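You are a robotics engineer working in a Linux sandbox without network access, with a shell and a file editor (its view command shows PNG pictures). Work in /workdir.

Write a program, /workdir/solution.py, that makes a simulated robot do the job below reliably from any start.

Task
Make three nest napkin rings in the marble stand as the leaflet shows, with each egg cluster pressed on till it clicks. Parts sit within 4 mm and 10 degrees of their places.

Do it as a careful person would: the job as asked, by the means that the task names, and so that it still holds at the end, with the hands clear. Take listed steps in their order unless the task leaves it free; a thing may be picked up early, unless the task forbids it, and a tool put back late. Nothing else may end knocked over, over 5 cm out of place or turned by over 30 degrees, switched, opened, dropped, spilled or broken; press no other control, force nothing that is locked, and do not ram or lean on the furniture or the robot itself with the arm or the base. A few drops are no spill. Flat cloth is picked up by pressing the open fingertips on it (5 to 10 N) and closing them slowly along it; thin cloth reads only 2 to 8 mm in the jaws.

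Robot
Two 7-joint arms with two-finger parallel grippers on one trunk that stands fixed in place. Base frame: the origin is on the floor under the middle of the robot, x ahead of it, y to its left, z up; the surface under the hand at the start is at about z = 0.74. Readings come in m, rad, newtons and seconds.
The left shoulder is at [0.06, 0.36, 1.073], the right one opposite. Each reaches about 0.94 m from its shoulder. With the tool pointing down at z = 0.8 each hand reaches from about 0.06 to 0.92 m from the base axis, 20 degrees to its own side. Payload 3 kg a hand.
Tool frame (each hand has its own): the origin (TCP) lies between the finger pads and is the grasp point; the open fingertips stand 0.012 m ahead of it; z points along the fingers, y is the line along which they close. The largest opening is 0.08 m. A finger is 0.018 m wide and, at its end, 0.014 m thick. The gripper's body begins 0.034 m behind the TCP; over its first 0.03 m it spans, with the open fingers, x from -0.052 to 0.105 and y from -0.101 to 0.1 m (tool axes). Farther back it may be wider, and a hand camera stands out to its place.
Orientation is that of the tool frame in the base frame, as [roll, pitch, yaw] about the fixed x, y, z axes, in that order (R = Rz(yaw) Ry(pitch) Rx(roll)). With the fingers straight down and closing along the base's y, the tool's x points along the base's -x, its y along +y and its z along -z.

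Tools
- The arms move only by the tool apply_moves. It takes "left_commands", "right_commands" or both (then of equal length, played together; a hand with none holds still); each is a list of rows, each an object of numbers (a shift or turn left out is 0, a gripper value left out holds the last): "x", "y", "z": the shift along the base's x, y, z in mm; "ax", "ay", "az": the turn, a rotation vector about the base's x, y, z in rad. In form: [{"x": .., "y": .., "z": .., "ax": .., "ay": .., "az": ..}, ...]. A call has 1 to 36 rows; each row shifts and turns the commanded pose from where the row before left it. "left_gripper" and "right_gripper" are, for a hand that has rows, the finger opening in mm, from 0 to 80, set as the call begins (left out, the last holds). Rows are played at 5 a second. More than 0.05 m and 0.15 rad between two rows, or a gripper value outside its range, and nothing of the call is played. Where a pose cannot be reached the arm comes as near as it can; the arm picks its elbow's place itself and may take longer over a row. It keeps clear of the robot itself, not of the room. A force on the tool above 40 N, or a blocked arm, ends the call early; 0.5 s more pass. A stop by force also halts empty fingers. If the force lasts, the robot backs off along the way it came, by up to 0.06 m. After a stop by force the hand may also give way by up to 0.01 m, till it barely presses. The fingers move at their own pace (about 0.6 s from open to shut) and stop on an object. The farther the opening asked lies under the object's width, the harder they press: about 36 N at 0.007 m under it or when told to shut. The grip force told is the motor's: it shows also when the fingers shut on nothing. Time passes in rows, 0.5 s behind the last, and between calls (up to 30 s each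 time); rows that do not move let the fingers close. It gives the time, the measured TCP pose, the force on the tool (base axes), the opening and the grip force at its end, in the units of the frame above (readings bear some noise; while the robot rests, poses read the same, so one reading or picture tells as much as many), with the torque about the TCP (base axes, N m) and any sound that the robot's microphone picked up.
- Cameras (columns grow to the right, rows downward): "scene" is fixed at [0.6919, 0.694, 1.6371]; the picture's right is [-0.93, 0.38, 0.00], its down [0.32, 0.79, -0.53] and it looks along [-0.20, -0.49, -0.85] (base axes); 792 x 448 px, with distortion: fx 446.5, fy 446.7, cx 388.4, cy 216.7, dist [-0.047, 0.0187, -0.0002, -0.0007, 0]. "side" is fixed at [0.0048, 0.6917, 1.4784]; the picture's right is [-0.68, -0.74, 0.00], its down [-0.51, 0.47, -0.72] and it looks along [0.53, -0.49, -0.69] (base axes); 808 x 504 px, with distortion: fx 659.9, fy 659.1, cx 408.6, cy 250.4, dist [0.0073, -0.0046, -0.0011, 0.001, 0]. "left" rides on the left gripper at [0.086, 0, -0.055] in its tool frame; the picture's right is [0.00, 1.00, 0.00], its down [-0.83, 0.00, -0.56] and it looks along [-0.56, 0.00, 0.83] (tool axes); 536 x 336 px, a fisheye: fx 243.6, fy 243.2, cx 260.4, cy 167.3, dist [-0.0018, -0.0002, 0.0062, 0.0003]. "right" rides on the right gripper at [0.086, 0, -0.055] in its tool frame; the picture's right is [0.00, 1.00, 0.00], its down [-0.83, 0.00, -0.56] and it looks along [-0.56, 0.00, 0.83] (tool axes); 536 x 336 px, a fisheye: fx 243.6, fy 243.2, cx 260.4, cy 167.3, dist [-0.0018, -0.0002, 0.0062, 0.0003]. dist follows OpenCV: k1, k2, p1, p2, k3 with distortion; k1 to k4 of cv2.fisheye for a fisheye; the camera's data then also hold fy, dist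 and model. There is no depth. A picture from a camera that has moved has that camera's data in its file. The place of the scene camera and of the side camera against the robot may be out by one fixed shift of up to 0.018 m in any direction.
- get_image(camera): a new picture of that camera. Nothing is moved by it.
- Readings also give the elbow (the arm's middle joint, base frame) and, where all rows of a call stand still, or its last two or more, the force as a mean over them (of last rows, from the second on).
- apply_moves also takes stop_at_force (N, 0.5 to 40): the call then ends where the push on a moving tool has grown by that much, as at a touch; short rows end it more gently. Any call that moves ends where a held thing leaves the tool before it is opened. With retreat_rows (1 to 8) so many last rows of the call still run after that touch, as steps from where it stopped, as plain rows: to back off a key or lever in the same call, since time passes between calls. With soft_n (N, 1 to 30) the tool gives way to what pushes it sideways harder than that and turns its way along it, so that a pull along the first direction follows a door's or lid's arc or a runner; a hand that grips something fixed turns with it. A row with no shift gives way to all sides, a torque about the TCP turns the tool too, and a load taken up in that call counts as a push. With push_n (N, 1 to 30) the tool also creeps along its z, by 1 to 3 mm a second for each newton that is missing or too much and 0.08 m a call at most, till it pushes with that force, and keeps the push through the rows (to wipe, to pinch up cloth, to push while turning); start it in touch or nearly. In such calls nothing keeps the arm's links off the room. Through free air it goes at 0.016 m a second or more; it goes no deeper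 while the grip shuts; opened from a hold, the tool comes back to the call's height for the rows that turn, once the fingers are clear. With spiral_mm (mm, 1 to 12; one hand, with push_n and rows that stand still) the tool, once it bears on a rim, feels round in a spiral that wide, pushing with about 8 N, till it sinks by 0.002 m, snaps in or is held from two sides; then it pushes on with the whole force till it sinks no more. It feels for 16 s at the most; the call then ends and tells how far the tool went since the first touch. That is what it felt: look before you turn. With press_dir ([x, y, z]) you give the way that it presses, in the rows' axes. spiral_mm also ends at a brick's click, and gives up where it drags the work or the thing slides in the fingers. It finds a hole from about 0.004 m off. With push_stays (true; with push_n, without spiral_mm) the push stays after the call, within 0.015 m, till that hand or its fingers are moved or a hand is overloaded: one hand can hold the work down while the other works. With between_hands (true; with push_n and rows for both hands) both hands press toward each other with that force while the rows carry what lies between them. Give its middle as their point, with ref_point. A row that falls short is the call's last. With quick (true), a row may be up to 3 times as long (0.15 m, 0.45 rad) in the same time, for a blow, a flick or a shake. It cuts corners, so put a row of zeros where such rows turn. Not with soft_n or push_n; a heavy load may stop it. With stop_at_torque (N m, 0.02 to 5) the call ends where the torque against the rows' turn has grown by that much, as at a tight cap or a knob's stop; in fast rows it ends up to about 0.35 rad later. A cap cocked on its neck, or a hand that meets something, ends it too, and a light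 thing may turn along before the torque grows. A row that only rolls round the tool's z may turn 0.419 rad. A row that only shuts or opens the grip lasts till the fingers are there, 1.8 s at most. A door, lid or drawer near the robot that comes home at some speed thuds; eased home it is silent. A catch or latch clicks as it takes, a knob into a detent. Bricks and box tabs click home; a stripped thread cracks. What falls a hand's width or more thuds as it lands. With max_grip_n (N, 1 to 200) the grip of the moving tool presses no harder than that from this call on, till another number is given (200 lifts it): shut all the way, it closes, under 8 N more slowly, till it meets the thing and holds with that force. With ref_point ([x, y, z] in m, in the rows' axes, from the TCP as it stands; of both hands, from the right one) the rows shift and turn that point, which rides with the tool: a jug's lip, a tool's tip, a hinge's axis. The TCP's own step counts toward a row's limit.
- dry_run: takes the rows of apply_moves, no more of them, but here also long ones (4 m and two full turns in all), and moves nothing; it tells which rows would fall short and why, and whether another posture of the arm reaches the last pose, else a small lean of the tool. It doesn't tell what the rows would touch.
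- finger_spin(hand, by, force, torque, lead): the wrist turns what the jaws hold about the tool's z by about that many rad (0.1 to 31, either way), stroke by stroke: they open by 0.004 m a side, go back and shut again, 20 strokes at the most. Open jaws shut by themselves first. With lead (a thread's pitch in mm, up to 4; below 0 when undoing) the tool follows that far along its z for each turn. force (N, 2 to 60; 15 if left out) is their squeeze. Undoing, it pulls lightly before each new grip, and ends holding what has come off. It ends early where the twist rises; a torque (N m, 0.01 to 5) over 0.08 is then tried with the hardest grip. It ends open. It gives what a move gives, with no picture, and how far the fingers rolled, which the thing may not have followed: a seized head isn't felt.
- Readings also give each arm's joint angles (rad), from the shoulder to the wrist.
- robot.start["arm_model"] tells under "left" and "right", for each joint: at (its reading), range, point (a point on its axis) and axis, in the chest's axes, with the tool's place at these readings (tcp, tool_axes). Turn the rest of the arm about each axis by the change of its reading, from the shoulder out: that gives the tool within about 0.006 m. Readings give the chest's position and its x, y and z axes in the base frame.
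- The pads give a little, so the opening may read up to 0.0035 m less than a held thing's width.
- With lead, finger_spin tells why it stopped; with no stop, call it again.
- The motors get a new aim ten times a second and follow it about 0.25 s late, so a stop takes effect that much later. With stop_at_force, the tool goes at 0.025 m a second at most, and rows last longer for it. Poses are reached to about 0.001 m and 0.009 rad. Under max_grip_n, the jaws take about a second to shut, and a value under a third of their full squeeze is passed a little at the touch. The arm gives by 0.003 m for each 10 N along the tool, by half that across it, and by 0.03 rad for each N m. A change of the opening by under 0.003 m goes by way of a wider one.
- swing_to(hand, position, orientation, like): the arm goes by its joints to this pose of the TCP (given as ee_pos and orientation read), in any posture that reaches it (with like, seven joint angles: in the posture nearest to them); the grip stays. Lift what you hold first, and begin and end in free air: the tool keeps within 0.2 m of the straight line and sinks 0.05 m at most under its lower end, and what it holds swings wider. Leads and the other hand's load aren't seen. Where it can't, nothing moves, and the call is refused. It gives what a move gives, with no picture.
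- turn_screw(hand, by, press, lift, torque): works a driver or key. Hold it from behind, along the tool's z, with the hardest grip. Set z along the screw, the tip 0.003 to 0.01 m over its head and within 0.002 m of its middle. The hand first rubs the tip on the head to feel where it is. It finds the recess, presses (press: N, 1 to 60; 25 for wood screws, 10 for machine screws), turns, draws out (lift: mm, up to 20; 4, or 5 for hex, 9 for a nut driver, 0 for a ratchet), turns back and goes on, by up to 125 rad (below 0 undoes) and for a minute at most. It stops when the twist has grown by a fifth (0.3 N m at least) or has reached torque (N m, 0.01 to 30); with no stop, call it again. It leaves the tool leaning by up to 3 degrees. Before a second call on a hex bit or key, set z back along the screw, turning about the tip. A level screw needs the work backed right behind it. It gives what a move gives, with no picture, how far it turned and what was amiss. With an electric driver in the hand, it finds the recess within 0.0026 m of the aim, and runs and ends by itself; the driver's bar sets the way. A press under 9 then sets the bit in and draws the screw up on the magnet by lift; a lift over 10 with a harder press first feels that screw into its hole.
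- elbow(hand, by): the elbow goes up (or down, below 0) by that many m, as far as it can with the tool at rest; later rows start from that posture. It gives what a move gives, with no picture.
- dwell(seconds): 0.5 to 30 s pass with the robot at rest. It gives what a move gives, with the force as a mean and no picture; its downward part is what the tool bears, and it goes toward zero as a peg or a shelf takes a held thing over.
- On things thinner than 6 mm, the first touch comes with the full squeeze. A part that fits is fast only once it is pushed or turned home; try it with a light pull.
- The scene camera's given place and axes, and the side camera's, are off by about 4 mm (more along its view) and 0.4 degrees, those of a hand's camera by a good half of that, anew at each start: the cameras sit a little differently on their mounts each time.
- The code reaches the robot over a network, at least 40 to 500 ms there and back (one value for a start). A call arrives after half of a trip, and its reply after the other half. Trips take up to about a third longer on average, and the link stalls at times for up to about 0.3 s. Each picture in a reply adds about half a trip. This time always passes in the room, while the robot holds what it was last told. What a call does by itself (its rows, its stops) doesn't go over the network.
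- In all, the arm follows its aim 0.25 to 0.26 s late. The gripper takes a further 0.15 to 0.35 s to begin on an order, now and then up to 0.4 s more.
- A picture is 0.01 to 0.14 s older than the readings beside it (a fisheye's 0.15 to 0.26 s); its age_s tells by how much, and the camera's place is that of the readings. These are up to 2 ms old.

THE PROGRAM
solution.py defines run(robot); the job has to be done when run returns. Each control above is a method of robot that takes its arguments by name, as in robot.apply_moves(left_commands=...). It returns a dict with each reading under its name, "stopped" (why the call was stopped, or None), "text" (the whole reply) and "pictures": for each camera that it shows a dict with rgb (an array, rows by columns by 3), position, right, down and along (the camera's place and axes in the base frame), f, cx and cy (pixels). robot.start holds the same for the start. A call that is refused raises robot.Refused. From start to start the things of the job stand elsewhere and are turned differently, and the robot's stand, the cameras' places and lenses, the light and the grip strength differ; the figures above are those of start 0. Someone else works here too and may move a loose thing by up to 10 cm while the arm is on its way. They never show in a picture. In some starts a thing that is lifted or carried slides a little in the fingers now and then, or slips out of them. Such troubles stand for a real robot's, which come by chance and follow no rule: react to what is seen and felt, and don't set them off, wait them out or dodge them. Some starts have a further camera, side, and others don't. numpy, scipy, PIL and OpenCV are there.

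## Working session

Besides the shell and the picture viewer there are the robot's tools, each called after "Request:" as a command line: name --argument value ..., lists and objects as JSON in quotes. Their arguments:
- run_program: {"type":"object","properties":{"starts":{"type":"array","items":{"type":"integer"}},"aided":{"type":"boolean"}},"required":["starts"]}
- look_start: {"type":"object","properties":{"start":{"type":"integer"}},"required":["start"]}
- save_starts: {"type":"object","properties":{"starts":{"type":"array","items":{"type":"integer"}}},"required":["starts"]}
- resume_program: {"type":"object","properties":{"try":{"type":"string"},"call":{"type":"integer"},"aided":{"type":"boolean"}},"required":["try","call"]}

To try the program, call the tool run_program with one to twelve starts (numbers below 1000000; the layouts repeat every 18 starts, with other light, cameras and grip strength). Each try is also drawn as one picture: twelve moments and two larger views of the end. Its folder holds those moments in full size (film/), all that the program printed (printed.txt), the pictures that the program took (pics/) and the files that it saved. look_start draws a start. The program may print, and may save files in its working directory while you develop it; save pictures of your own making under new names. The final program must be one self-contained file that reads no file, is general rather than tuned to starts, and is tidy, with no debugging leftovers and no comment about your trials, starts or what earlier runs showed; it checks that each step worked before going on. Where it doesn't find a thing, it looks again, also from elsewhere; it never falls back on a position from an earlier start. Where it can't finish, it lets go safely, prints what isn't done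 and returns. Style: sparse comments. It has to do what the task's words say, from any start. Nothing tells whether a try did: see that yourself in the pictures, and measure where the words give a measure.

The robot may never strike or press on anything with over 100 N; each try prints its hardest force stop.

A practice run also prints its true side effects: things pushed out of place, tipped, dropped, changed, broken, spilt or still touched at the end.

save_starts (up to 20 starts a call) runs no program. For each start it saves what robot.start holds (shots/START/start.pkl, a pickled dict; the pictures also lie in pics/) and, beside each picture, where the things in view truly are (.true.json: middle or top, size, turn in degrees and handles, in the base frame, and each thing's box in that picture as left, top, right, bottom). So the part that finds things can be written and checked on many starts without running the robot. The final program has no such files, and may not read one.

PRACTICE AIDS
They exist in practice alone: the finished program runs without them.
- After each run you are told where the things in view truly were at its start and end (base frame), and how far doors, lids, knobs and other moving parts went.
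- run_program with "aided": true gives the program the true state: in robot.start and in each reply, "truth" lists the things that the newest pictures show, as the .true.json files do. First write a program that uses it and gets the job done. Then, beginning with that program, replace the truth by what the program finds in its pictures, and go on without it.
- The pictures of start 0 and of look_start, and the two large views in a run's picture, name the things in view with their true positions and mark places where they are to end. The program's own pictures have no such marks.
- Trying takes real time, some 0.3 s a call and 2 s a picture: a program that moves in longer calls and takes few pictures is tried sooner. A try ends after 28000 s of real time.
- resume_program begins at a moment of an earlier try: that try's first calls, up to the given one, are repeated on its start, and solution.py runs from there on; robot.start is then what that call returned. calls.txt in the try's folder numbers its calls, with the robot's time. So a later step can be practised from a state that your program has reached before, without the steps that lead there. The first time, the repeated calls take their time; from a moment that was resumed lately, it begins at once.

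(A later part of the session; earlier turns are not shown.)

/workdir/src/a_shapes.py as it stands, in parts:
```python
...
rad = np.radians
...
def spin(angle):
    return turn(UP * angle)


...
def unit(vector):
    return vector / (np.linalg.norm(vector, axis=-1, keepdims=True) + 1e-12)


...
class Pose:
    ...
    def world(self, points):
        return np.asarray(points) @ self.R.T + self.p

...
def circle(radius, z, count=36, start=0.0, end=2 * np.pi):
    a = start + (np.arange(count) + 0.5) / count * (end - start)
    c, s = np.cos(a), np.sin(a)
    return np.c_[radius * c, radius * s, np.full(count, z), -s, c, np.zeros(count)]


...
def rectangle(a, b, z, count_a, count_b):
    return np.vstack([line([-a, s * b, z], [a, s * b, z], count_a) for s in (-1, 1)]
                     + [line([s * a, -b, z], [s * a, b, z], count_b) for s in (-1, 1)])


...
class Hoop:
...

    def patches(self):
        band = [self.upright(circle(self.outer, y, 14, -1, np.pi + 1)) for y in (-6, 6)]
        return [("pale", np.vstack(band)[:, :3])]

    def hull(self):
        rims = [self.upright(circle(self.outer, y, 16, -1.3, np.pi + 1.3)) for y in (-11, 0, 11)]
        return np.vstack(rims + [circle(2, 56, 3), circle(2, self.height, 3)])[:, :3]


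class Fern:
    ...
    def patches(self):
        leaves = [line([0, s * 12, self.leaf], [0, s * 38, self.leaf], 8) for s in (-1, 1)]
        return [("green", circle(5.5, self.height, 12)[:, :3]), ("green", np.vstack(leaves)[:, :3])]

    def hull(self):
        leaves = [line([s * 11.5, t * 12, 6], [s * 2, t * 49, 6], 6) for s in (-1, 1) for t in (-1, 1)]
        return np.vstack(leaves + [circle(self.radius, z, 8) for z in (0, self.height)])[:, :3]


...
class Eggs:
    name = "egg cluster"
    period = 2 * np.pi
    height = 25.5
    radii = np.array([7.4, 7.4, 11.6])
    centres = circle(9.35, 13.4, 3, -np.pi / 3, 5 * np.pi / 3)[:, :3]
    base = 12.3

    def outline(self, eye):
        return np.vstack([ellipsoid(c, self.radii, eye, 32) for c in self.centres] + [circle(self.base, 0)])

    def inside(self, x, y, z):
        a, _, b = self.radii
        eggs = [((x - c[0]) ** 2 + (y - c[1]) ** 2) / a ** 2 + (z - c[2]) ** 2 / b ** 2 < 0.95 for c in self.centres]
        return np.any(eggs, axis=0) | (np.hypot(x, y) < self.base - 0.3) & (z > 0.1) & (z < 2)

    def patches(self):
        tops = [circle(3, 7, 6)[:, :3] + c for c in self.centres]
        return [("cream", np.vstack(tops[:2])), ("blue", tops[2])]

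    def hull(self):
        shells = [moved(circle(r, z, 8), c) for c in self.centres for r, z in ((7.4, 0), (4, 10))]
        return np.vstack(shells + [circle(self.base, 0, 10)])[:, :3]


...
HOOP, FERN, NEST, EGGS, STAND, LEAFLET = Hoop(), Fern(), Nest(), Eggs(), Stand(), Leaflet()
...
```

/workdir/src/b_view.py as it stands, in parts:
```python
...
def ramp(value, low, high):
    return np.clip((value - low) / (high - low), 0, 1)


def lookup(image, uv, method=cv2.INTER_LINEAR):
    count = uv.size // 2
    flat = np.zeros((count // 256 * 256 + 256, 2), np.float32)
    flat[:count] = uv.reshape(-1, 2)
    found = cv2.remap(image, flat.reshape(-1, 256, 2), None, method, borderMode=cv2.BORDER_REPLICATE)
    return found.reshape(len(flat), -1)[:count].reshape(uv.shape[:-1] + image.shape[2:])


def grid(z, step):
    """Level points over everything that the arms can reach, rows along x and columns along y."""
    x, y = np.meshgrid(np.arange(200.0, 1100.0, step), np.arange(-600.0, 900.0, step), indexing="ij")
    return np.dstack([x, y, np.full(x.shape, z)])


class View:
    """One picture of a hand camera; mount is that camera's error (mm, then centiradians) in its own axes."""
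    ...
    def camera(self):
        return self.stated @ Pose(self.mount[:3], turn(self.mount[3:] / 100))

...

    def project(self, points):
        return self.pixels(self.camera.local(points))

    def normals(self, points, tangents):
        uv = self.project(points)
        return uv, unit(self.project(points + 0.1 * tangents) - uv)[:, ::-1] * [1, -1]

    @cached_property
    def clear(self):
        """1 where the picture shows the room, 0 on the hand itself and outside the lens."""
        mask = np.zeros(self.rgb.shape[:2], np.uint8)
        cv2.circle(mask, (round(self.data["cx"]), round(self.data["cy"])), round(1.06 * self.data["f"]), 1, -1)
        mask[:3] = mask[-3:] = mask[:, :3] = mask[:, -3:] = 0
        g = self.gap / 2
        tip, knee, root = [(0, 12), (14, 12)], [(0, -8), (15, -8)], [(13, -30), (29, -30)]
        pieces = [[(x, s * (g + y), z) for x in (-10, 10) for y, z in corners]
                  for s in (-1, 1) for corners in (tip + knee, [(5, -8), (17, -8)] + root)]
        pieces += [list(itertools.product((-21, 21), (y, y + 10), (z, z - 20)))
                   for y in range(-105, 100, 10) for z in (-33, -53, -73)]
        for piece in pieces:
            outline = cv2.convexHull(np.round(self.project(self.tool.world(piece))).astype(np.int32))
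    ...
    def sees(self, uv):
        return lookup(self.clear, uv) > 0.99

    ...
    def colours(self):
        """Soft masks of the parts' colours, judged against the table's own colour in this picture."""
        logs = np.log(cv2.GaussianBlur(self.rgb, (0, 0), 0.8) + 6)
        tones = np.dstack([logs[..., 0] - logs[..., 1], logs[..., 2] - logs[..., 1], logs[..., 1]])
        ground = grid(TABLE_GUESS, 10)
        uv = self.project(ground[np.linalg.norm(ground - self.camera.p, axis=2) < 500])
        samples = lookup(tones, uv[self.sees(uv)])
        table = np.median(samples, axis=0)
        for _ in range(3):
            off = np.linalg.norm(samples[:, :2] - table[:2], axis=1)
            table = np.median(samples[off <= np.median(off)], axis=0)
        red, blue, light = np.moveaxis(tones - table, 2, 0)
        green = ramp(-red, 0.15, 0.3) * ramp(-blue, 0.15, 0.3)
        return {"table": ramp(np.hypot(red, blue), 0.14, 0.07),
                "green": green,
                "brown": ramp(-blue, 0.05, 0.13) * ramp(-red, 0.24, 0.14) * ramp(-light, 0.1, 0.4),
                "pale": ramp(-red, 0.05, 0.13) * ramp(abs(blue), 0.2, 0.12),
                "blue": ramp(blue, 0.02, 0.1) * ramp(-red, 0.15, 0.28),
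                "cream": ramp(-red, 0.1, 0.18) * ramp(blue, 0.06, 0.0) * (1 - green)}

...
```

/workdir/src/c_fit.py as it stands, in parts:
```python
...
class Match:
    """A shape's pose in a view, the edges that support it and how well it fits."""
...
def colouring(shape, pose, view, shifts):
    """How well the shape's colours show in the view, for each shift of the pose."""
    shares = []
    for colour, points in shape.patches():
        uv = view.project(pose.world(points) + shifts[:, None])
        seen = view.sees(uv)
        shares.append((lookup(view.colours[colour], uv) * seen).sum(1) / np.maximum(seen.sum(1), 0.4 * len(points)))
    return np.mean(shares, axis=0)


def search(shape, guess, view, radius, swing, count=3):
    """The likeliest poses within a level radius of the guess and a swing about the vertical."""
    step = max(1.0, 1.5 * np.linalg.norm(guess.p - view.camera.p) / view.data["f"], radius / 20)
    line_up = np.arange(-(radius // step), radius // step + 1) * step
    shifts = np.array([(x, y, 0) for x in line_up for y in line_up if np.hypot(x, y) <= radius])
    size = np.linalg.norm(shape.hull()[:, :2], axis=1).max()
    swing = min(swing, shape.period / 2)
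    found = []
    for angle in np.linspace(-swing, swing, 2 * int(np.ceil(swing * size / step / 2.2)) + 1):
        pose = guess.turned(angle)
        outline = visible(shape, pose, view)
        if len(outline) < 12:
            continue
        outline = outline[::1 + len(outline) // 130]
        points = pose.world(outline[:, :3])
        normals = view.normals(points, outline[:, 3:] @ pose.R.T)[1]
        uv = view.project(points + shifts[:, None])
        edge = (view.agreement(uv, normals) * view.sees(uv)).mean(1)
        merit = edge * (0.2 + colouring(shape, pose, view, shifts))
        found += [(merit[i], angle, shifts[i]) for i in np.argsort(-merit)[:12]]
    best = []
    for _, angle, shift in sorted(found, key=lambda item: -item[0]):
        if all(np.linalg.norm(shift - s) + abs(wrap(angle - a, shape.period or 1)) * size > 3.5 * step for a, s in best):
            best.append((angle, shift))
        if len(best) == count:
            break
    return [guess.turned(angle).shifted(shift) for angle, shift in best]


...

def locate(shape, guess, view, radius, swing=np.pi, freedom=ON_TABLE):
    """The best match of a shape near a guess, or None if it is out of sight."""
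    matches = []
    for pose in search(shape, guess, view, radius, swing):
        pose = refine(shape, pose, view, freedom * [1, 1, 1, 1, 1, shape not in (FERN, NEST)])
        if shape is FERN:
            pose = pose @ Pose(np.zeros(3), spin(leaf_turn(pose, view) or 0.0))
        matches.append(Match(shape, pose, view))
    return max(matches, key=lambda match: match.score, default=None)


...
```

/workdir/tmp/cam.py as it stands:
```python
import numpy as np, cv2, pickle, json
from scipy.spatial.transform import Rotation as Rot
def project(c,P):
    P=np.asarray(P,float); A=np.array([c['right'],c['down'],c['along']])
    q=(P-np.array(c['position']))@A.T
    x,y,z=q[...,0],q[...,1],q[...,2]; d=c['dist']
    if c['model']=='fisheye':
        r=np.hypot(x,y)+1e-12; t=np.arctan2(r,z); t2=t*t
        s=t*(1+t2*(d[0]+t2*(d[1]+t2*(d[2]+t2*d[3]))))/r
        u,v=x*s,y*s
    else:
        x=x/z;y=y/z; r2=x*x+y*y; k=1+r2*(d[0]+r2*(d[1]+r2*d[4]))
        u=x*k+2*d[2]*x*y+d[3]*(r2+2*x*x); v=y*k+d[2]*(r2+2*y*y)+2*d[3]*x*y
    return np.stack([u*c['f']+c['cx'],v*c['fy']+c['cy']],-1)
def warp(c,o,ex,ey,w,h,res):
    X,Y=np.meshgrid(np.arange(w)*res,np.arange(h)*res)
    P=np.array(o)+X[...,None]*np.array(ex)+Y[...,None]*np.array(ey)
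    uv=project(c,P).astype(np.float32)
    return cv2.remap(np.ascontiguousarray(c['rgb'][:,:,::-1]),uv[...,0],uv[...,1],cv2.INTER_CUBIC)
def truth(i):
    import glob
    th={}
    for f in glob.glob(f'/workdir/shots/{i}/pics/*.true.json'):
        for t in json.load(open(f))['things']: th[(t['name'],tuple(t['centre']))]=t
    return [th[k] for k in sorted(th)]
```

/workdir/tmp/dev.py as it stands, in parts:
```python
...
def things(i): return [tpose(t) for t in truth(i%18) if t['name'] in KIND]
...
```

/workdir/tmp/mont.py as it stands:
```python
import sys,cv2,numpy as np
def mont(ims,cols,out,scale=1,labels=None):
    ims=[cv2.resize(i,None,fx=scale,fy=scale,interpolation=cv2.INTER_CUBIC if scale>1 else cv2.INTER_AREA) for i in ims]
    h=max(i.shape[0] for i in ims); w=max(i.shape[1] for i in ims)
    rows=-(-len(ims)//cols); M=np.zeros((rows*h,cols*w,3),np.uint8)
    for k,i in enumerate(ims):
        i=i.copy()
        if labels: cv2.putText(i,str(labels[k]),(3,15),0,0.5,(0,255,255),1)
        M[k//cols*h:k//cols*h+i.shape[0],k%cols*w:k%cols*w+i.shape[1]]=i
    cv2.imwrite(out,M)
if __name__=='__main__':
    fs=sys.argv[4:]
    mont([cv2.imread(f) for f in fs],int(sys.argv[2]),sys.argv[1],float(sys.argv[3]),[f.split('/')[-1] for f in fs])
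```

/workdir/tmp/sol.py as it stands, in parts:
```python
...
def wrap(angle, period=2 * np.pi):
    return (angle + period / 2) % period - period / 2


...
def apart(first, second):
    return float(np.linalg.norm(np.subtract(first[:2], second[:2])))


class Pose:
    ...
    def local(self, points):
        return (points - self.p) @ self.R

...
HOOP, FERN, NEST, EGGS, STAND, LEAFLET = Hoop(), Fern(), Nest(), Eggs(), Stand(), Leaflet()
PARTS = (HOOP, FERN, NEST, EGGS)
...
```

View /workdir/tmp/a.png

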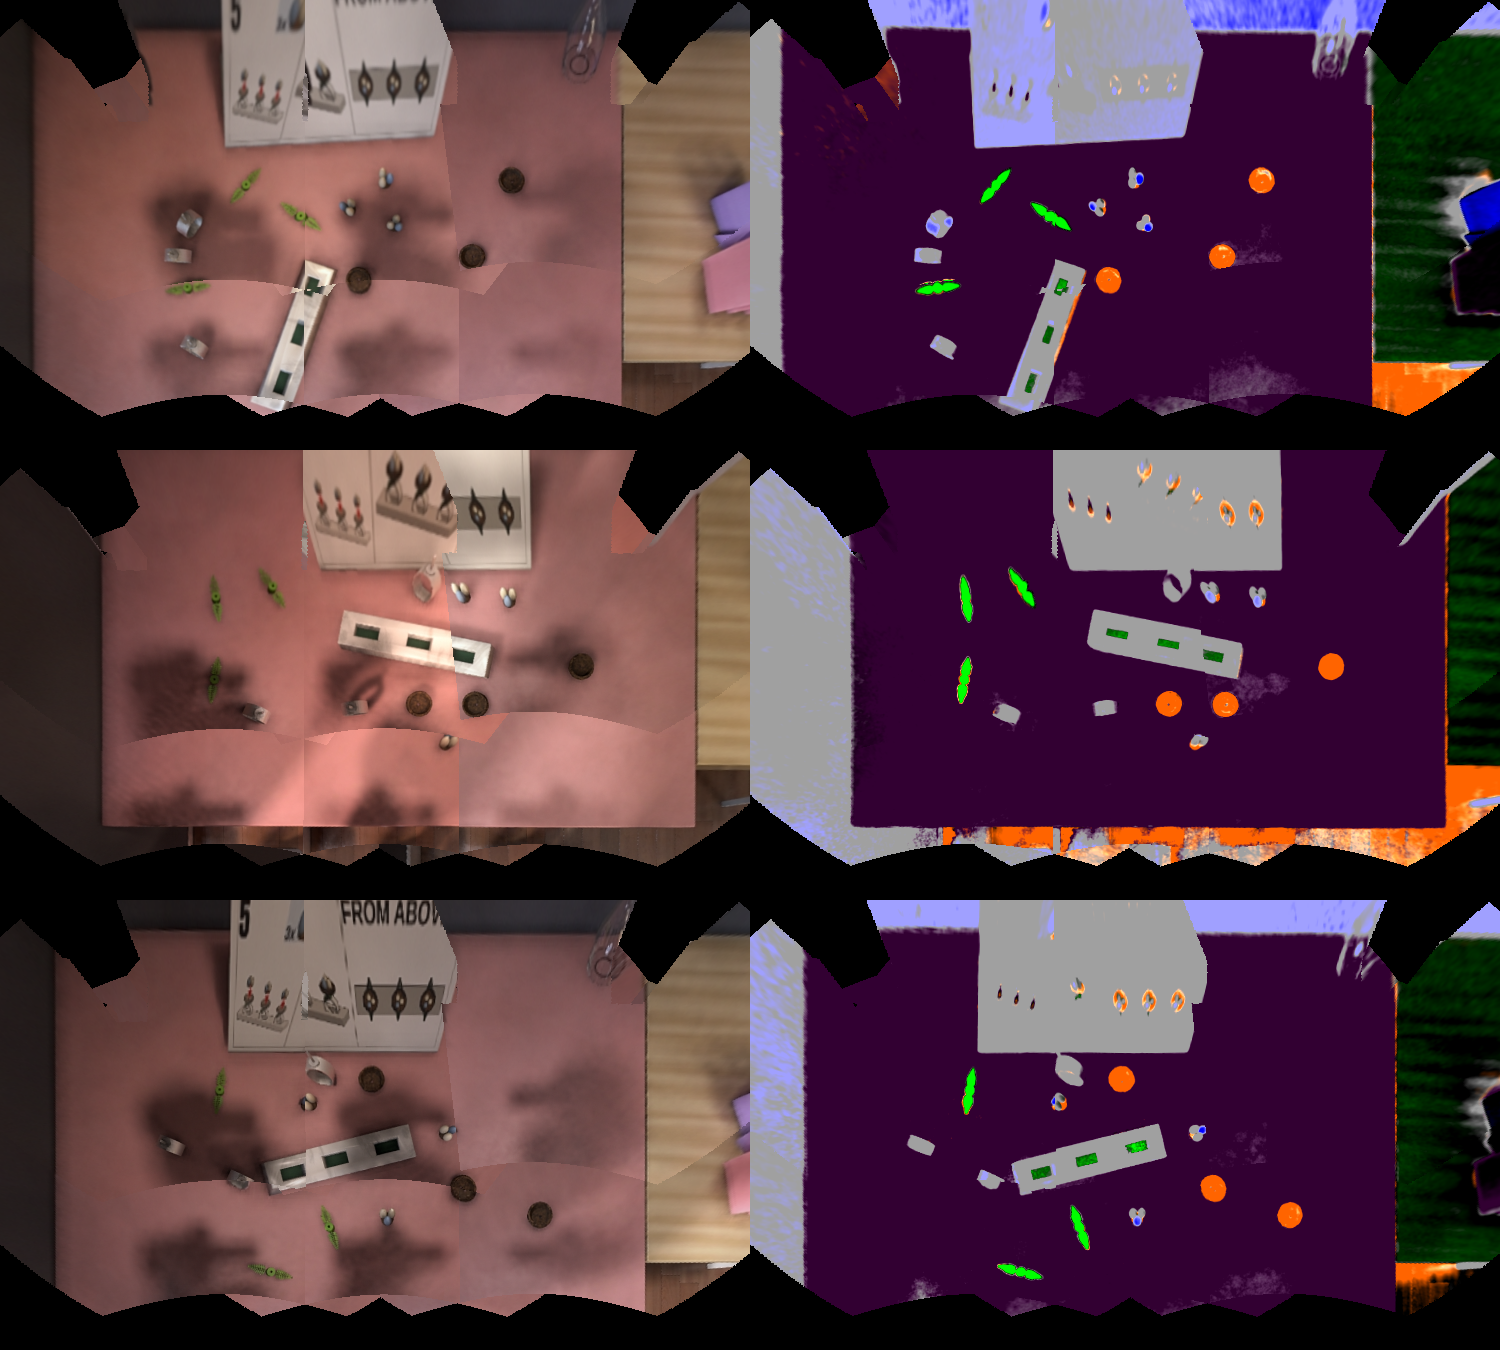

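```bash
cd /workdir && cat > tmp/q.py <<'E'
from dev import *
s=pickle.load(open('shots/0/start.pkl','rb'))
print([k for k in s])
m=s['arm_model']['left']
for k,v in m.items():
    if isinstance(v,list) and isinstance(v[0],dict):
        for j in v: print(j)
    else: print(k,v)
for i in range(18):
    T=things(i); L=[p for k,p in T if k is LEAFLET][0]; out=[]
    for k,p in T:
        if k in PARTS:
            d=[apart(p.p,(60,y)) for y in (360,-360)]; a=int(np.argmin(d)); az=np.arctan2(p.p[1]-(360,-360)[a],p.p[0]-60)
            close=p.yaw+(np.pi/2 if k is HOOP else 0)
            if min(d)>770: out.append(f"{k.name} {'LR'[a]} {min(d):.0f} closing-vs-radial {abs(np.degrees(wrap(close-az,np.pi))):.0f} leaflet {L.local(p.p)[:2].round()}")
    print(i,out)
E
python tmp/q.py
```

```text
['stopped', 'text', 'clock', 'left_ee_pos', 'left_orientation', 'left_wrist_force', 'left_moment', 'left_finger_gap', 'left_gripper_force', 'left_joint angles', 'left_elbow', 'right_ee_pos', 'right_orientation', 'right_wrist_force', 'right_moment', 'right_finger_gap', 'right_gripper_force', 'right_joint angles', 'right_elbow', 'chest position', 'chest axes', 'pictures', 'arm_model']
at [0.05533, -0.65101, 0.02112, 2.71626, 0.01449, 1.07634, 0.06528]
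range [[-2.86234, 2.86234], [-1.72788, 1.72788], [-2.86234, 2.86234], [0.10472, 3.03687], [-2.86234, 2.86234], [-0.57596, 3.12414], [-3.64774, 2.07694]]
point [[0.06, 0.36, 0.0], [0.06, 0.36, 0.0], [-0.1312, 0.3706, 0.2514], [-0.0658, 0.3652, 0.3013], [0.3105, 0.3395, 0.1917], [0.3105, 0.3395, 0.1917], [0.3983, 0.3337, 0.0847]]
axis [[0.0, 0.0, -1.0], [0.0553, 0.9985, 0.0], [0.6051, -0.0335, -0.7954], [0.072, 0.9973, 0.0128], [-0.8784, 0.0574, 0.4745], [0.0652, 0.9979, 0.0], [0.0, 0.0, 1.0]]
slides [False, False, False, False, False, False, False]
tcp [0.3983, 0.3337, -0.0153]
tool_axes [[-1.0, 0.0, 0.0001], [0.0, 1.0, 0.0], [0.0, 0.0, -1.0]]Traceback (most recent call last):
  File "/workdir/tmp/q.py", line 10, in <module>
    T=things(i); L=[p for k,p in T if k is LEAFLET][0]; out=[]
                   ~~~~~~~~~~~~~~~~~~~~~~~~~~~~~~~~^^^
IndexError: list index out of range
```

```bash
cd /workdir && sed -i 's/L=\[p for k,p in T if k is LEAFLET\]\[0\]/L=([p for k,p in T if k is LEAFLET]+[Pose([0,0,0])])[0]/' tmp/q.py && python tmp/q.py | tail -18; python - <<'E'
import sys; sys.path.insert(0,'tmp')
from cam import *
for i in range(18): 
    n=[t['name'] for t in truth(i)]
    if len(n)!=14: print(i,len(n),sorted(set(n)))
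E
```

```text
0 []
1 ['egg cluster R 782 closing-vs-radial 82 leaflet [ 804. -118.]', 'egg cluster R 824 closing-vs-radial 83 leaflet [813. -26.]', 'hoop L 816 closing-vs-radial 20 leaflet [815.  51.]']
2 []
3 []
4 ['egg cluster R 843 closing-vs-radial 70 leaflet [  43. -311.]', 'nest R 776 closing-vs-radial 30 leaflet [ -70. -198.]']
5 []
6 []
7 ['egg cluster R 825 closing-vs-radial 35 leaflet [  39. -340.]', 'nest R 775 closing-vs-radial 16 leaflet [ -33. -275.]']
8 []
9 []
10 ['nest R 824 closing-vs-radial 12 leaflet [  45. -373.]']
11 []
12 ['nest R 840 closing-vs-radial 71 leaflet [820.  -3.]']
13 ['nest L 773 closing-vs-radial 75 leaflet [750.  11.]']
14 ['egg cluster R 840 closing-vs-radial 69 leaflet [ 123. -366.]']
15 ['egg cluster R 801 closing-vs-radial 50 leaflet [ -29. -281.]']
16 []
17 ['egg cluster L 772 closing-vs-radial 34 leaflet [772.  62.]', 'egg cluster R 811 closing-vs-radial 40 leaflet [805. -40.]', 'hoop L 813 closing-vs-radial 0 leaflet [855. 528.]']
0 13 ['egg cluster', 'fern sprig', 'marble stand', 'steel hoop', 'twig nest']
1 13 ['egg cluster', 'fern sprig', 'marble stand', 'steel hoop', 'twig nest']
2 13 ['egg cluster', 'fern sprig', 'marble stand', 'steel hoop', 'twig nest']
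3 13 ['egg cluster', 'fern sprig', 'marble stand', 'steel hoop', 'twig nest']
9 15 ['bud vase', 'egg cluster', 'fern sprig', 'leaflet', 'marble stand', 'steel hoop', 'twig nest']
12 13 ['egg cluster', 'fern sprig', 'marble stand', 'steel hoop', 'twig nest']
13 13 ['egg cluster', 'fern sprig', 'marble stand', 'steel hoop', 'twig nest']
```

```bash
cd /workdir && python - <<'E'
import re
s=open('src/a_shapes.py').read()
s=s.replace("    def hull(self):","    @cached_property\n    def hull(self):")
s=s.replace("    def patches(self):","    @cached_property\n    def patches(self):")
s=s.replace('''    name = "egg cluster"
    period = 2 * np.pi''','''    name = "egg cluster"
    period = 2 * np.pi / 3''')
s=s.replace('''    base = 12.3

''','''    tops = np.array([circle(3, 7, 6)[:, :3] + centre for centre in centres])
    base, blue = 12.3, 2

''')
s=s.replace('''        tops = [circle(3, 7, 6)[:, :3] + c for c in self.centres]
        return [("cream", np.vstack(tops[:2])), ("blue", tops[2])]''','''        return [("shell", np.vstack(self.tops))]''')
s=s.replace('''    tops = np.array([circle(3, 7, 6)[:, :3] + centre for centre in centres])''','''    tops = centres[:, None] + circle(3, 7, 6)[:, :3]''')
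open('src/a_shapes.py','w').write(s)

s=open('src/b_view.py').read()
s=s.replace('''    @cached_property
    def colours(self):
        """Soft masks of the parts' colours, judged against the table's own colour in this picture."""
        logs = np.log(cv2.GaussianBlur(self.rgb, (0, 0), 0.8) + 6)
        tones = np.dstack([logs[..., 0] - logs[..., 1], logs[..., 2] - logs[..., 1], logs[..., 1]])
        ground''','''    @cached_property
    def colours(self):
        """Soft masks of the parts' colours, judged against the table's own colour in this picture."""
        logs = np.log(cv2.GaussianBlur(self.rgb, (0, 0), 0.8) + 6)
        tones = np.dstack([logs[..., 0] - logs[..., 1], logs[..., 2] - logs[..., 1], logs[..., 1]])
        ground''')
s=s.replace('''                "blue": ramp(blue, 0.02, 0.1) * ramp(-red, 0.15, 0.28),
                "cream": ramp(-red, 0.1, 0.18) * ramp(blue, 0.06, 0.0) * (1 - green)}''','''                "shell": ramp(-red, 0.08, 0.16) * (1 - green),
                "cool": blue - red}''')
open('src/b_view.py','w').write(s)

s=open('src/c_fit.py').read()
s=s.replace("shape.patches()","shape.patches").replace("shape.hull()","shape.hull")
s=s.replace('''def locate(shape''','''def blue_turn(pose, view):
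    """The turn that lays the model's blue egg on the bluest one."""
    coolness = np.median(lookup(view.colours["cool"], view.project(pose.world(EGGS.tops))), axis=1)
    return (coolness.argmax() - EGGS.blue) * EGGS.period


def locate(shape''')
s=s.replace('''        matches.append(Match(''','''        if shape is EGGS:
            pose = pose @ Pose(np.zeros(3), spin(blue_turn(pose, view)))
        matches.append(Match(''')
open('src/c_fit.py','w').write(s)
E
cat > src/d_find.py <<'E'


# Finding things on the table.

class Chart:
    """A top view at one height; each cell comes from the nearest camera that sees it."""
    step = 3.0

    def __init__(self, views, z):
        self.points = grid(z, self.step)
        nearest = np.full(self.points.shape[:2], 650.0)
        self.layers = {name: np.zeros(nearest.shape, np.float32) for name in views[0].colours}
        for view in views:
            uv = view.project(self.points)
            distance = np.linalg.norm(self.points - view.camera.p, axis=2)
            better = view.sees(uv) & (distance < nearest)
            nearest[better] = distance[better]
            for name, layer in self.layers.items():
                layer[better] = lookup(view.colours[name], uv[better])

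    def correlate(self, pattern, angles):
        """For each cell, the best score of a pattern of (colour, points, weight) centred there, and its angle."""
        half = int(max(np.linalg.norm(points[:, :2], axis=1).max() for _, points, _ in pattern) / self.step) + 2
        scores = np.zeros((len(angles),) + self.points.shape[:2], np.float32)
        for score, angle in zip(scores, angles):
            for colour, points, weight in pattern:
                kernel = np.zeros((2 * half + 1,) * 2, np.float32)
                cells = np.round(points[:, :2] @ spin(angle)[:2, :2].T / self.step).astype(int) + half
                np.add.at(kernel, tuple(cells.T), weight / len(points))
                score += cv2.filter2D(self.layers[colour], -1, kernel, borderType=cv2.BORDER_CONSTANT)
        return scores.max(0), np.asarray(angles)[scores.argmax(0)]

    def peaks(self, pattern, angles, allowed, count, spacing):
        scores, turns = self.correlate(pattern, angles)
        scores *= allowed
        for _ in range(count):
            cell = np.unravel_index(scores.argmax(), scores.shape)
            if scores[cell] < 0.45:
                return
            yield Pose(self.points[cell], spin(turns[cell]))
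            scores[np.linalg.norm(self.points - self.points[cell], axis=2) < spacing] = 0

    def table_outline(self):
        mask = cv2.morphologyEx(np.uint8(self.layers["table"] > 0.5), cv2.MORPH_OPEN, np.ones((7, 7), np.uint8))
        largest = max(cv2.findContours(mask, cv2.RETR_EXTERNAL, cv2.CHAIN_APPROX_SIMPLE)[0], key=cv2.contourArea)
        return np.array([self.points[row, column, :2] for column, row in cv2.convexHull(largest)[:, 0]])


def within(outline, points, margin=0.0):
    """Whether points lie inside a convex level outline, by at least the margin."""
    inward = unit(np.roll(outline, -1, axis=0) - outline)[:, ::-1] * [1, -1]
    inward *= np.sign(((outline.mean(0) - outline) * inward).sum(1))[:, None]
    return (points[..., :2] @ inward.T - (outline * inward).sum(1)).min(-1) > margin


def best_view(shape, pose, views):
    def merit(view):
        shown = view.sees(view.project(pose.world(shape.hull[shape.hull[:, 2] < 70]))).mean()
        return shown ** 2 / np.linalg.norm(pose.p - view.camera.p)
    return max(views, key=merit)


def filled(a, b):
    return np.stack(np.meshgrid(np.arange(-a, a + 1, 3.0), np.arange(-b, b + 1, 3.0)), -1).reshape(-1, 2)


STAND_PATTERN = [("pale", rectangle(140, 22, 0, 60, 10), 0.6), ("table", filled(140, 22), -0.5),
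                 ("table", rectangle(170, 52, 0, 40, 24), 0.4)]
LEAFLET_PATTERN = [("pale", filled(9, 200) + [15, 0], 0.4), ("table", filled(6, 200) - [12, 0], 0.3),
                   ("table", np.vstack([filled(6, 6) + [9, y] for y in (-232, 232)]), 0.3)]
PART_PATTERNS = {NEST: ([("brown", circle(14, 0), 0.7), ("table", circle(36, 0), 0.3)], [0.0]),
                 FERN: ([("green", filled(3, 36), 0.7), ("table", rectangle(21, 36, 0, 0, 20), 0.3)], rad(np.arange(0, 180, 10))),
                 EGGS: ([("shell", circle(8, 0), 0.7), ("table", circle(32, 0), 0.3)], [0.0]),
                 HOOP: ([("pale", circle(7, 0), 0.7), ("table", circle(40, 0), 0.3)], [0.0])}


def find(shape, guesses, views, table, radius, swing):
    matches = []
    for guess in guesses:
        guess = Pose([*guess.p[:2], table], guess.R)
        matches.append(locate(shape, guess, best_view(shape, guess, views), radius, swing))
    return [match for match in matches if match]


def find_fixtures(views, table):
    """The table's outline, and the best matches of the stand and the leaflet."""
    low, high = Chart(views, table), Chart(views, table + STAND.height)
    outline = low.table_outline()
    allowed = within(outline, low.points, 40)
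    stands = high.peaks(STAND_PATTERN, rad(np.arange(0, 180, 4)), allowed, 3, 30)
    leaflets = low.peaks(LEAFLET_PATTERN, rad(np.arange(-45, 46, 1.5)), allowed, 2, 15)
    return outline, *(max(find(shape, guesses, views, table, 16, 0.06), key=lambda match: match.score, default=None)
                      for shape, guesses in ((STAND, stands), (LEAFLET, leaflets)))


def find_parts(views, table, outline, stand, leaflet):
    """Matches of the loose parts, the most certain first."""
    matches = []
    for shape, (pattern, angles) in PART_PATTERNS.items():
        chart = Chart(views, table + shape.height / 2)
        on_stand, on_leaflet = abs(stand.local(chart.points)), leaflet.local(chart.points)
        allowed = (within(outline, chart.points, 15) & ((on_stand[..., 0] > 158) | (on_stand[..., 1] > 40))
                   & ((on_leaflet[..., 0] < -8) | (abs(on_leaflet[..., 1]) > LEAFLET.half_width + 20)))
        guesses = chart.peaks(pattern, angles, allowed, 10, 25)
        matches += find(shape, guesses, views, table, 22 if shape is HOOP else 12, 0.0 if shape is FERN else np.pi)
    kept = []
    for match in sorted(matches, key=lambda match: -match.score):
        if all(apart(match.pose.p, other.pose.p) > 28 for other in kept):
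            kept.append(match)
    return kept
E
cat > tmp/det.py <<'E'
from dev import *
import time
for i in map(int,sys.argv[1:]):
    S=pickle.load(open(f'runs/005_start{i}/shots.pkl','rb'))[:-1]
    M={'left':np.zeros(6),'right':np.zeros(6)}
    V=[View(s['cam'],80,M[s['hand']]) for s in S if s['tag']=='survey']; T=things(i)
    t0=time.time(); o,st,lf=find_fixtures(V,740); t1=time.time()
    P=find_parts(V,740,o,st.pose,lf.pose); print(i,'t',round(t1-t0,1),round(time.time()-t1,1),o.min(0),o.max(0))
    for m in [st,lf]+P:
        k,p=min(T,key=lambda t:apart(t[1].p,m.pose.p))
        print(f'   {m.shape.name:12} {m.score:.2f} {m.edge:.2f} {m.colour:.2f}',m.pose.p[:2].round(),'OK ' if k is m.shape else k.name,(m.pose.p-p.p)[:2].round(1),round(np.degrees(wrap(m.pose.yaw-p.yaw,2*np.pi if k is EGGS else k.period or 1e-9)),1))
E
python tmp/det.py 18 19 20
```

```text
18 t 18.5 12.1 [ 269. -348.] [1055.  849.]
   stand        0.83 0.83 1.00 [427. 305.] OK  [ 4.4 -4.3] 0.4
   leaflet      0.91 0.91 1.00 [824. 238.] egg cluster [ 89.4 106. ] -24.8
   nest         0.67 0.67 1.00 [535. 181.] OK  [ 1.7 -4.4] 0.0
   egg cluster  0.65 0.65 1.00 [650. 109.] OK  [ 4.7 -2.3] -0.6
   fern         0.63 0.63 1.00 [730. 407.] OK  [ 5.  -3.3] -0.1
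   nest         0.61 0.63 0.98 [591. -46.] OK  [ 4.5 -0. ] 0.0
   nest         0.61 0.61 0.99 [ 737. -124.] OK  [0.1 1. ] -0.0
   fern         0.60 0.60 1.00 [667. 298.] OK  [ 4.3 -2.2] -0.2
   fern         0.58 0.58 1.00 [525. 524.] OK  [ 5.1 -4.1] 0.2
   egg cluster  0.55 0.55 1.00 [739. 129.] OK  [ 4.3 -2.7] 1.6
   hoop         0.53 0.63 0.85 [645. 515.] OK  [ 4.4 -3.5] -0.9
   hoop         0.51 0.57 0.90 [585. 537.] OK  [ 5.  -3.9] -1.6
   egg cluster  0.50 0.51 0.99 [682. 201.] OK  [ 4.6 -3.7] -0.6
   hoop         0.34 0.47 0.73 [400. 507.] OK  [ 5.  -3.1] -0.2
   hoop         0.32 0.32 1.00 [902.   2.] nest [164.9 126.6] 0.0
   hoop         0.25 0.29 0.85 [817. 439.] fern [91.7 28.9] -47.6
   fern         0.16 0.22 0.71 [646. 268.] OK  [-16.7 -32.4] 0.2
   egg cluster  0.14 0.14 1.00 [947.  25.] OK  [ 212.3 -106.7] -29.2
   egg cluster  0.10 0.10 1.00 [986.   9.] OK  [ 251.3 -122.8] 170.2
   hoop         0.07 0.08 0.93 [830.  57.] egg cluster [ 95.4 -75.4] 53.1
   hoop         0.07 0.21 0.35 [657. 182.] egg cluster [-20.7 -22.4] -160.7
   egg cluster  0.06 0.06 1.00 [1037. -302.] nest [ 299.9 -176.5] -0.0
19 t 17.0 11.5 [ 332. -501.] [1097.  705.]
   stand        0.80 0.80 1.00 [707.  65.] OK  [0.  1.3] -0.1
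   leaflet      0.79 0.79 1.00 [864.  46.] hoop [49.1 -5. ] -46.0
   nest         0.67 0.67 1.00 [589. -52.] OK  [-4.6  1.1] 0.0
   nest         0.67 0.67 1.00 [591.  61.] OK  [-1.4 -0.2] 0.0
   fern         0.64 0.64 1.00 [640. 470.] OK  [-0.8 -0.2] -0.1
   egg cluster  0.58 0.58 1.00 [ 802. -119.] OK  [-2.6 -0.3] -1.1
   fern         0.56 0.56 1.00 [806. 467.] OK  [1.  1.2] -0.4
   fern         0.54 0.54 1.00 [827. 353.] OK  [ 1.8 -1. ] 0.1
   nest         0.51 0.51 1.00 [ 666. -263.] OK  [-4.5 -0.8] 0.0
   egg cluster  0.49 0.49 1.00 [516.   4.] OK  [-0.4 -1.4] -0.7
   egg cluster  0.47 0.47 1.00 [810. -26.] OK  [-2.6  0.4] 1.6
   hoop         0.39 0.54 0.72 [571. 390.] OK  [-1.2 -0.7] 1.5
   hoop         0.36 0.45 0.80 [817.  51.] OK  [ 2.1 -0.3] 0.6
   hoop         0.31 0.55 0.57 [581. 186.] OK  [-2.2  0.5] -0.6
   hoop         0.27 0.27 1.00 [923. 287.] fern [ 97.5 -67.3] 89.8
   egg cluster  0.25 0.25 1.00 [ 879. -152.] OK  [ 74.8 -34.1] 31.9
   egg cluster  0.21 0.21 1.00 [980. 276.] fern [155.4 -78.3] 40.6
   egg cluster  0.13 0.13 1.00 [1019.  272.] fern [194.3 -82.5] 48.1
   fern         0.10 0.14 0.72 [796. 338.] OK  [-28.9 -15.8] -8.1
   hoop         0.10 0.19 0.50 [ 773. -126.] egg cluster [-30.9  -8.2] 84.8
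   hoop         0.09 0.17 0.52 [786. -43.] egg cluster [-26.9 -16.4] 91.9
   hoop         0.08 0.23 0.34 [485.  25.] egg cluster [-31.3  19.8] -172.8
   fern         0.04 0.08 0.50 [856. 372.] OK  [30.8 18.4] 0.8
   hoop         0.01 0.02 0.73 [855. 241.] fern [  29.5 -113.5] 73.5
20 t 17.3 12.5 [ 269. -396.] [1055.  801.]
   stand        0.90 0.90 1.00 [579. 223.] OK  [ 1.2 -0.3] 0.1
   leaflet      0.87 0.87 1.00 [804. 241.] hoop [ 61.3 -11.2] -82.3
   egg cluster  0.72 0.72 1.00 [633.   6.] OK  [ 0.4 -0.7] 1.2
   nest         0.70 0.70 1.00 [521. -29.] OK  [-1.2 -3.9] 0.0
   fern         0.68 0.68 1.00 [355. 357.] OK  [ 0.3 -1.4] 0.1
   nest         0.62 0.62 1.00 [739. 156.] OK  [ 0.9 -1. ] 0.0
   fern         0.62 0.62 1.00 [720. 460.] OK  [ 1.6 -1.4] 0.2
   fern         0.60 0.60 1.00 [445. 241.] OK  [ 1.1 -0. ] 0.9
   egg cluster  0.59 0.60 1.00 [694. 281.] OK  [ 1.7 -1. ] -0.4
   nest         0.58 0.58 1.00 [ 468. -181.] OK  [-1.3 -1.5] 0.0
   hoop         0.48 0.59 0.82 [540. 419.] OK  [ 1.4 -1.6] -0.4
   egg cluster  0.48 0.48 1.00 [464. 124.] OK  [ 0.6 -1.7] -2.5
   hoop         0.47 0.60 0.78 [745. 251.] OK  [ 1.7 -1.3] -0.4
   hoop         0.45 0.57 0.79 [605. 551.] OK  [ 0.9 -1.1] 0.3
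   hoop         0.18 0.23 0.82 [527. 361.] OK  [-12.3 -60.2] -49.6
   egg cluster  0.15 0.15 1.00 [955.  -7.] nest [ 216.6 -164.4] -0.0
   egg cluster  0.14 0.14 1.00 [908.  13.] nest [ 170.  -144.1] -0.0
   fern         0.11 0.20 0.56 [367. 395.] OK  [12.3 36.5] -2.9
```

```bash
cd /workdir && python -m cProfile -s cumtime tmp/det.py 18 | grep -A32 'Ordered by' | cut -c1-130; python -c "
import cv2,numpy,scipy,sys; print(cv2.__version__,numpy.__version__,scipy.__version__,sys.version,cv2.getNumThreads())"; env | grep -i -E 'thread|omp'
```

```text
   Ordered by: cumulative time

   ncalls  tottime  percall  cumtime  percall filename:lineno(function)
    381/1    0.010    0.000   32.833   32.833 {built-in method builtins.exec}
        1    0.004    0.004   32.833   32.833 det.py:1(<module>)
        6    0.003    0.001   27.207    4.534 sol.py:639(find)
        1    0.003    0.003   18.357   18.357 sol.py:647(find_fixtures)
       51    0.150    0.003   17.921    0.351 sol.py:595(peaks)
        6    0.505    0.084   17.474    2.912 sol.py:583(correlate)
        3    0.000    0.000   16.204    5.401 sol.py:654(<genexpr>)
      360   16.073    0.045   16.073    0.045 {filter2D}
        1    0.013    0.013   12.898   12.898 sol.py:658(find_parts)
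       45    0.007    0.000    9.161    0.204 sol.py:526(locate)
       45    0.358    0.008    5.135    0.114 sol.py:454(search)
       56    0.009    0.000    4.151    0.074 __init__.py:1(<module>)
     5469    0.036    0.000    3.863    0.001 sol.py:339(project)
      871    0.698    0.001    3.770    0.004 sol.py:416(visible)
      104    0.181    0.002    3.159    0.030 sol.py:483(refine)
        6    0.621    0.103    3.050    0.508 sol.py:571(__init__)
     5469    2.596    0.000    2.596    0.000 sol.py:331(pixels)
    474/1    0.010    0.000    1.447    1.447 <frozen importlib._bootstrap>:1349(_find_and_load)
    473/1    0.007    0.000    1.447    1.447 <frozen importlib._bootstrap>:1304(_find_and_load_unlocked)
    452/1    0.006    0.000    1.446    1.446 <frozen importlib._bootstrap>:911(_load_unlocked)
    367/1    0.004    0.000    1.446    1.446 <frozen importlib._bootstrap_external>:1017(exec_module)
   1115/3    0.015    0.000    1.446    0.482 <frozen importlib._bootstrap>:480(_call_with_frames_removed)
        1    0.001    0.001    1.444    1.444 dev.py:1(<module>)
    454/7    0.002    0.000    1.272    0.182 {built-in method builtins.__import__}
     4827    0.218    0.000    1.236    0.000 sol.py:302(lookup)
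    14118    1.031    0.000    1.031    0.000 {method 'reduce' of 'numpy.ufunc' objects}
        1    0.000    0.000    0.963    0.963 sol.py:1(<module>)
        5    0.857    0.171    0.938    0.188 sol.py:611(within)
     4827    0.909    0.000    0.909    0.000 {remap}
   339/88    0.003    0.000    0.881    0.010 <frozen importlib._bootstrap>:1398(_handle_fromlist)
4.12.0 2.3.5 1.16.1 3.13.15 (main, Aug  5 2026, 12:25:43) [GCC 15.3.0] 2
```

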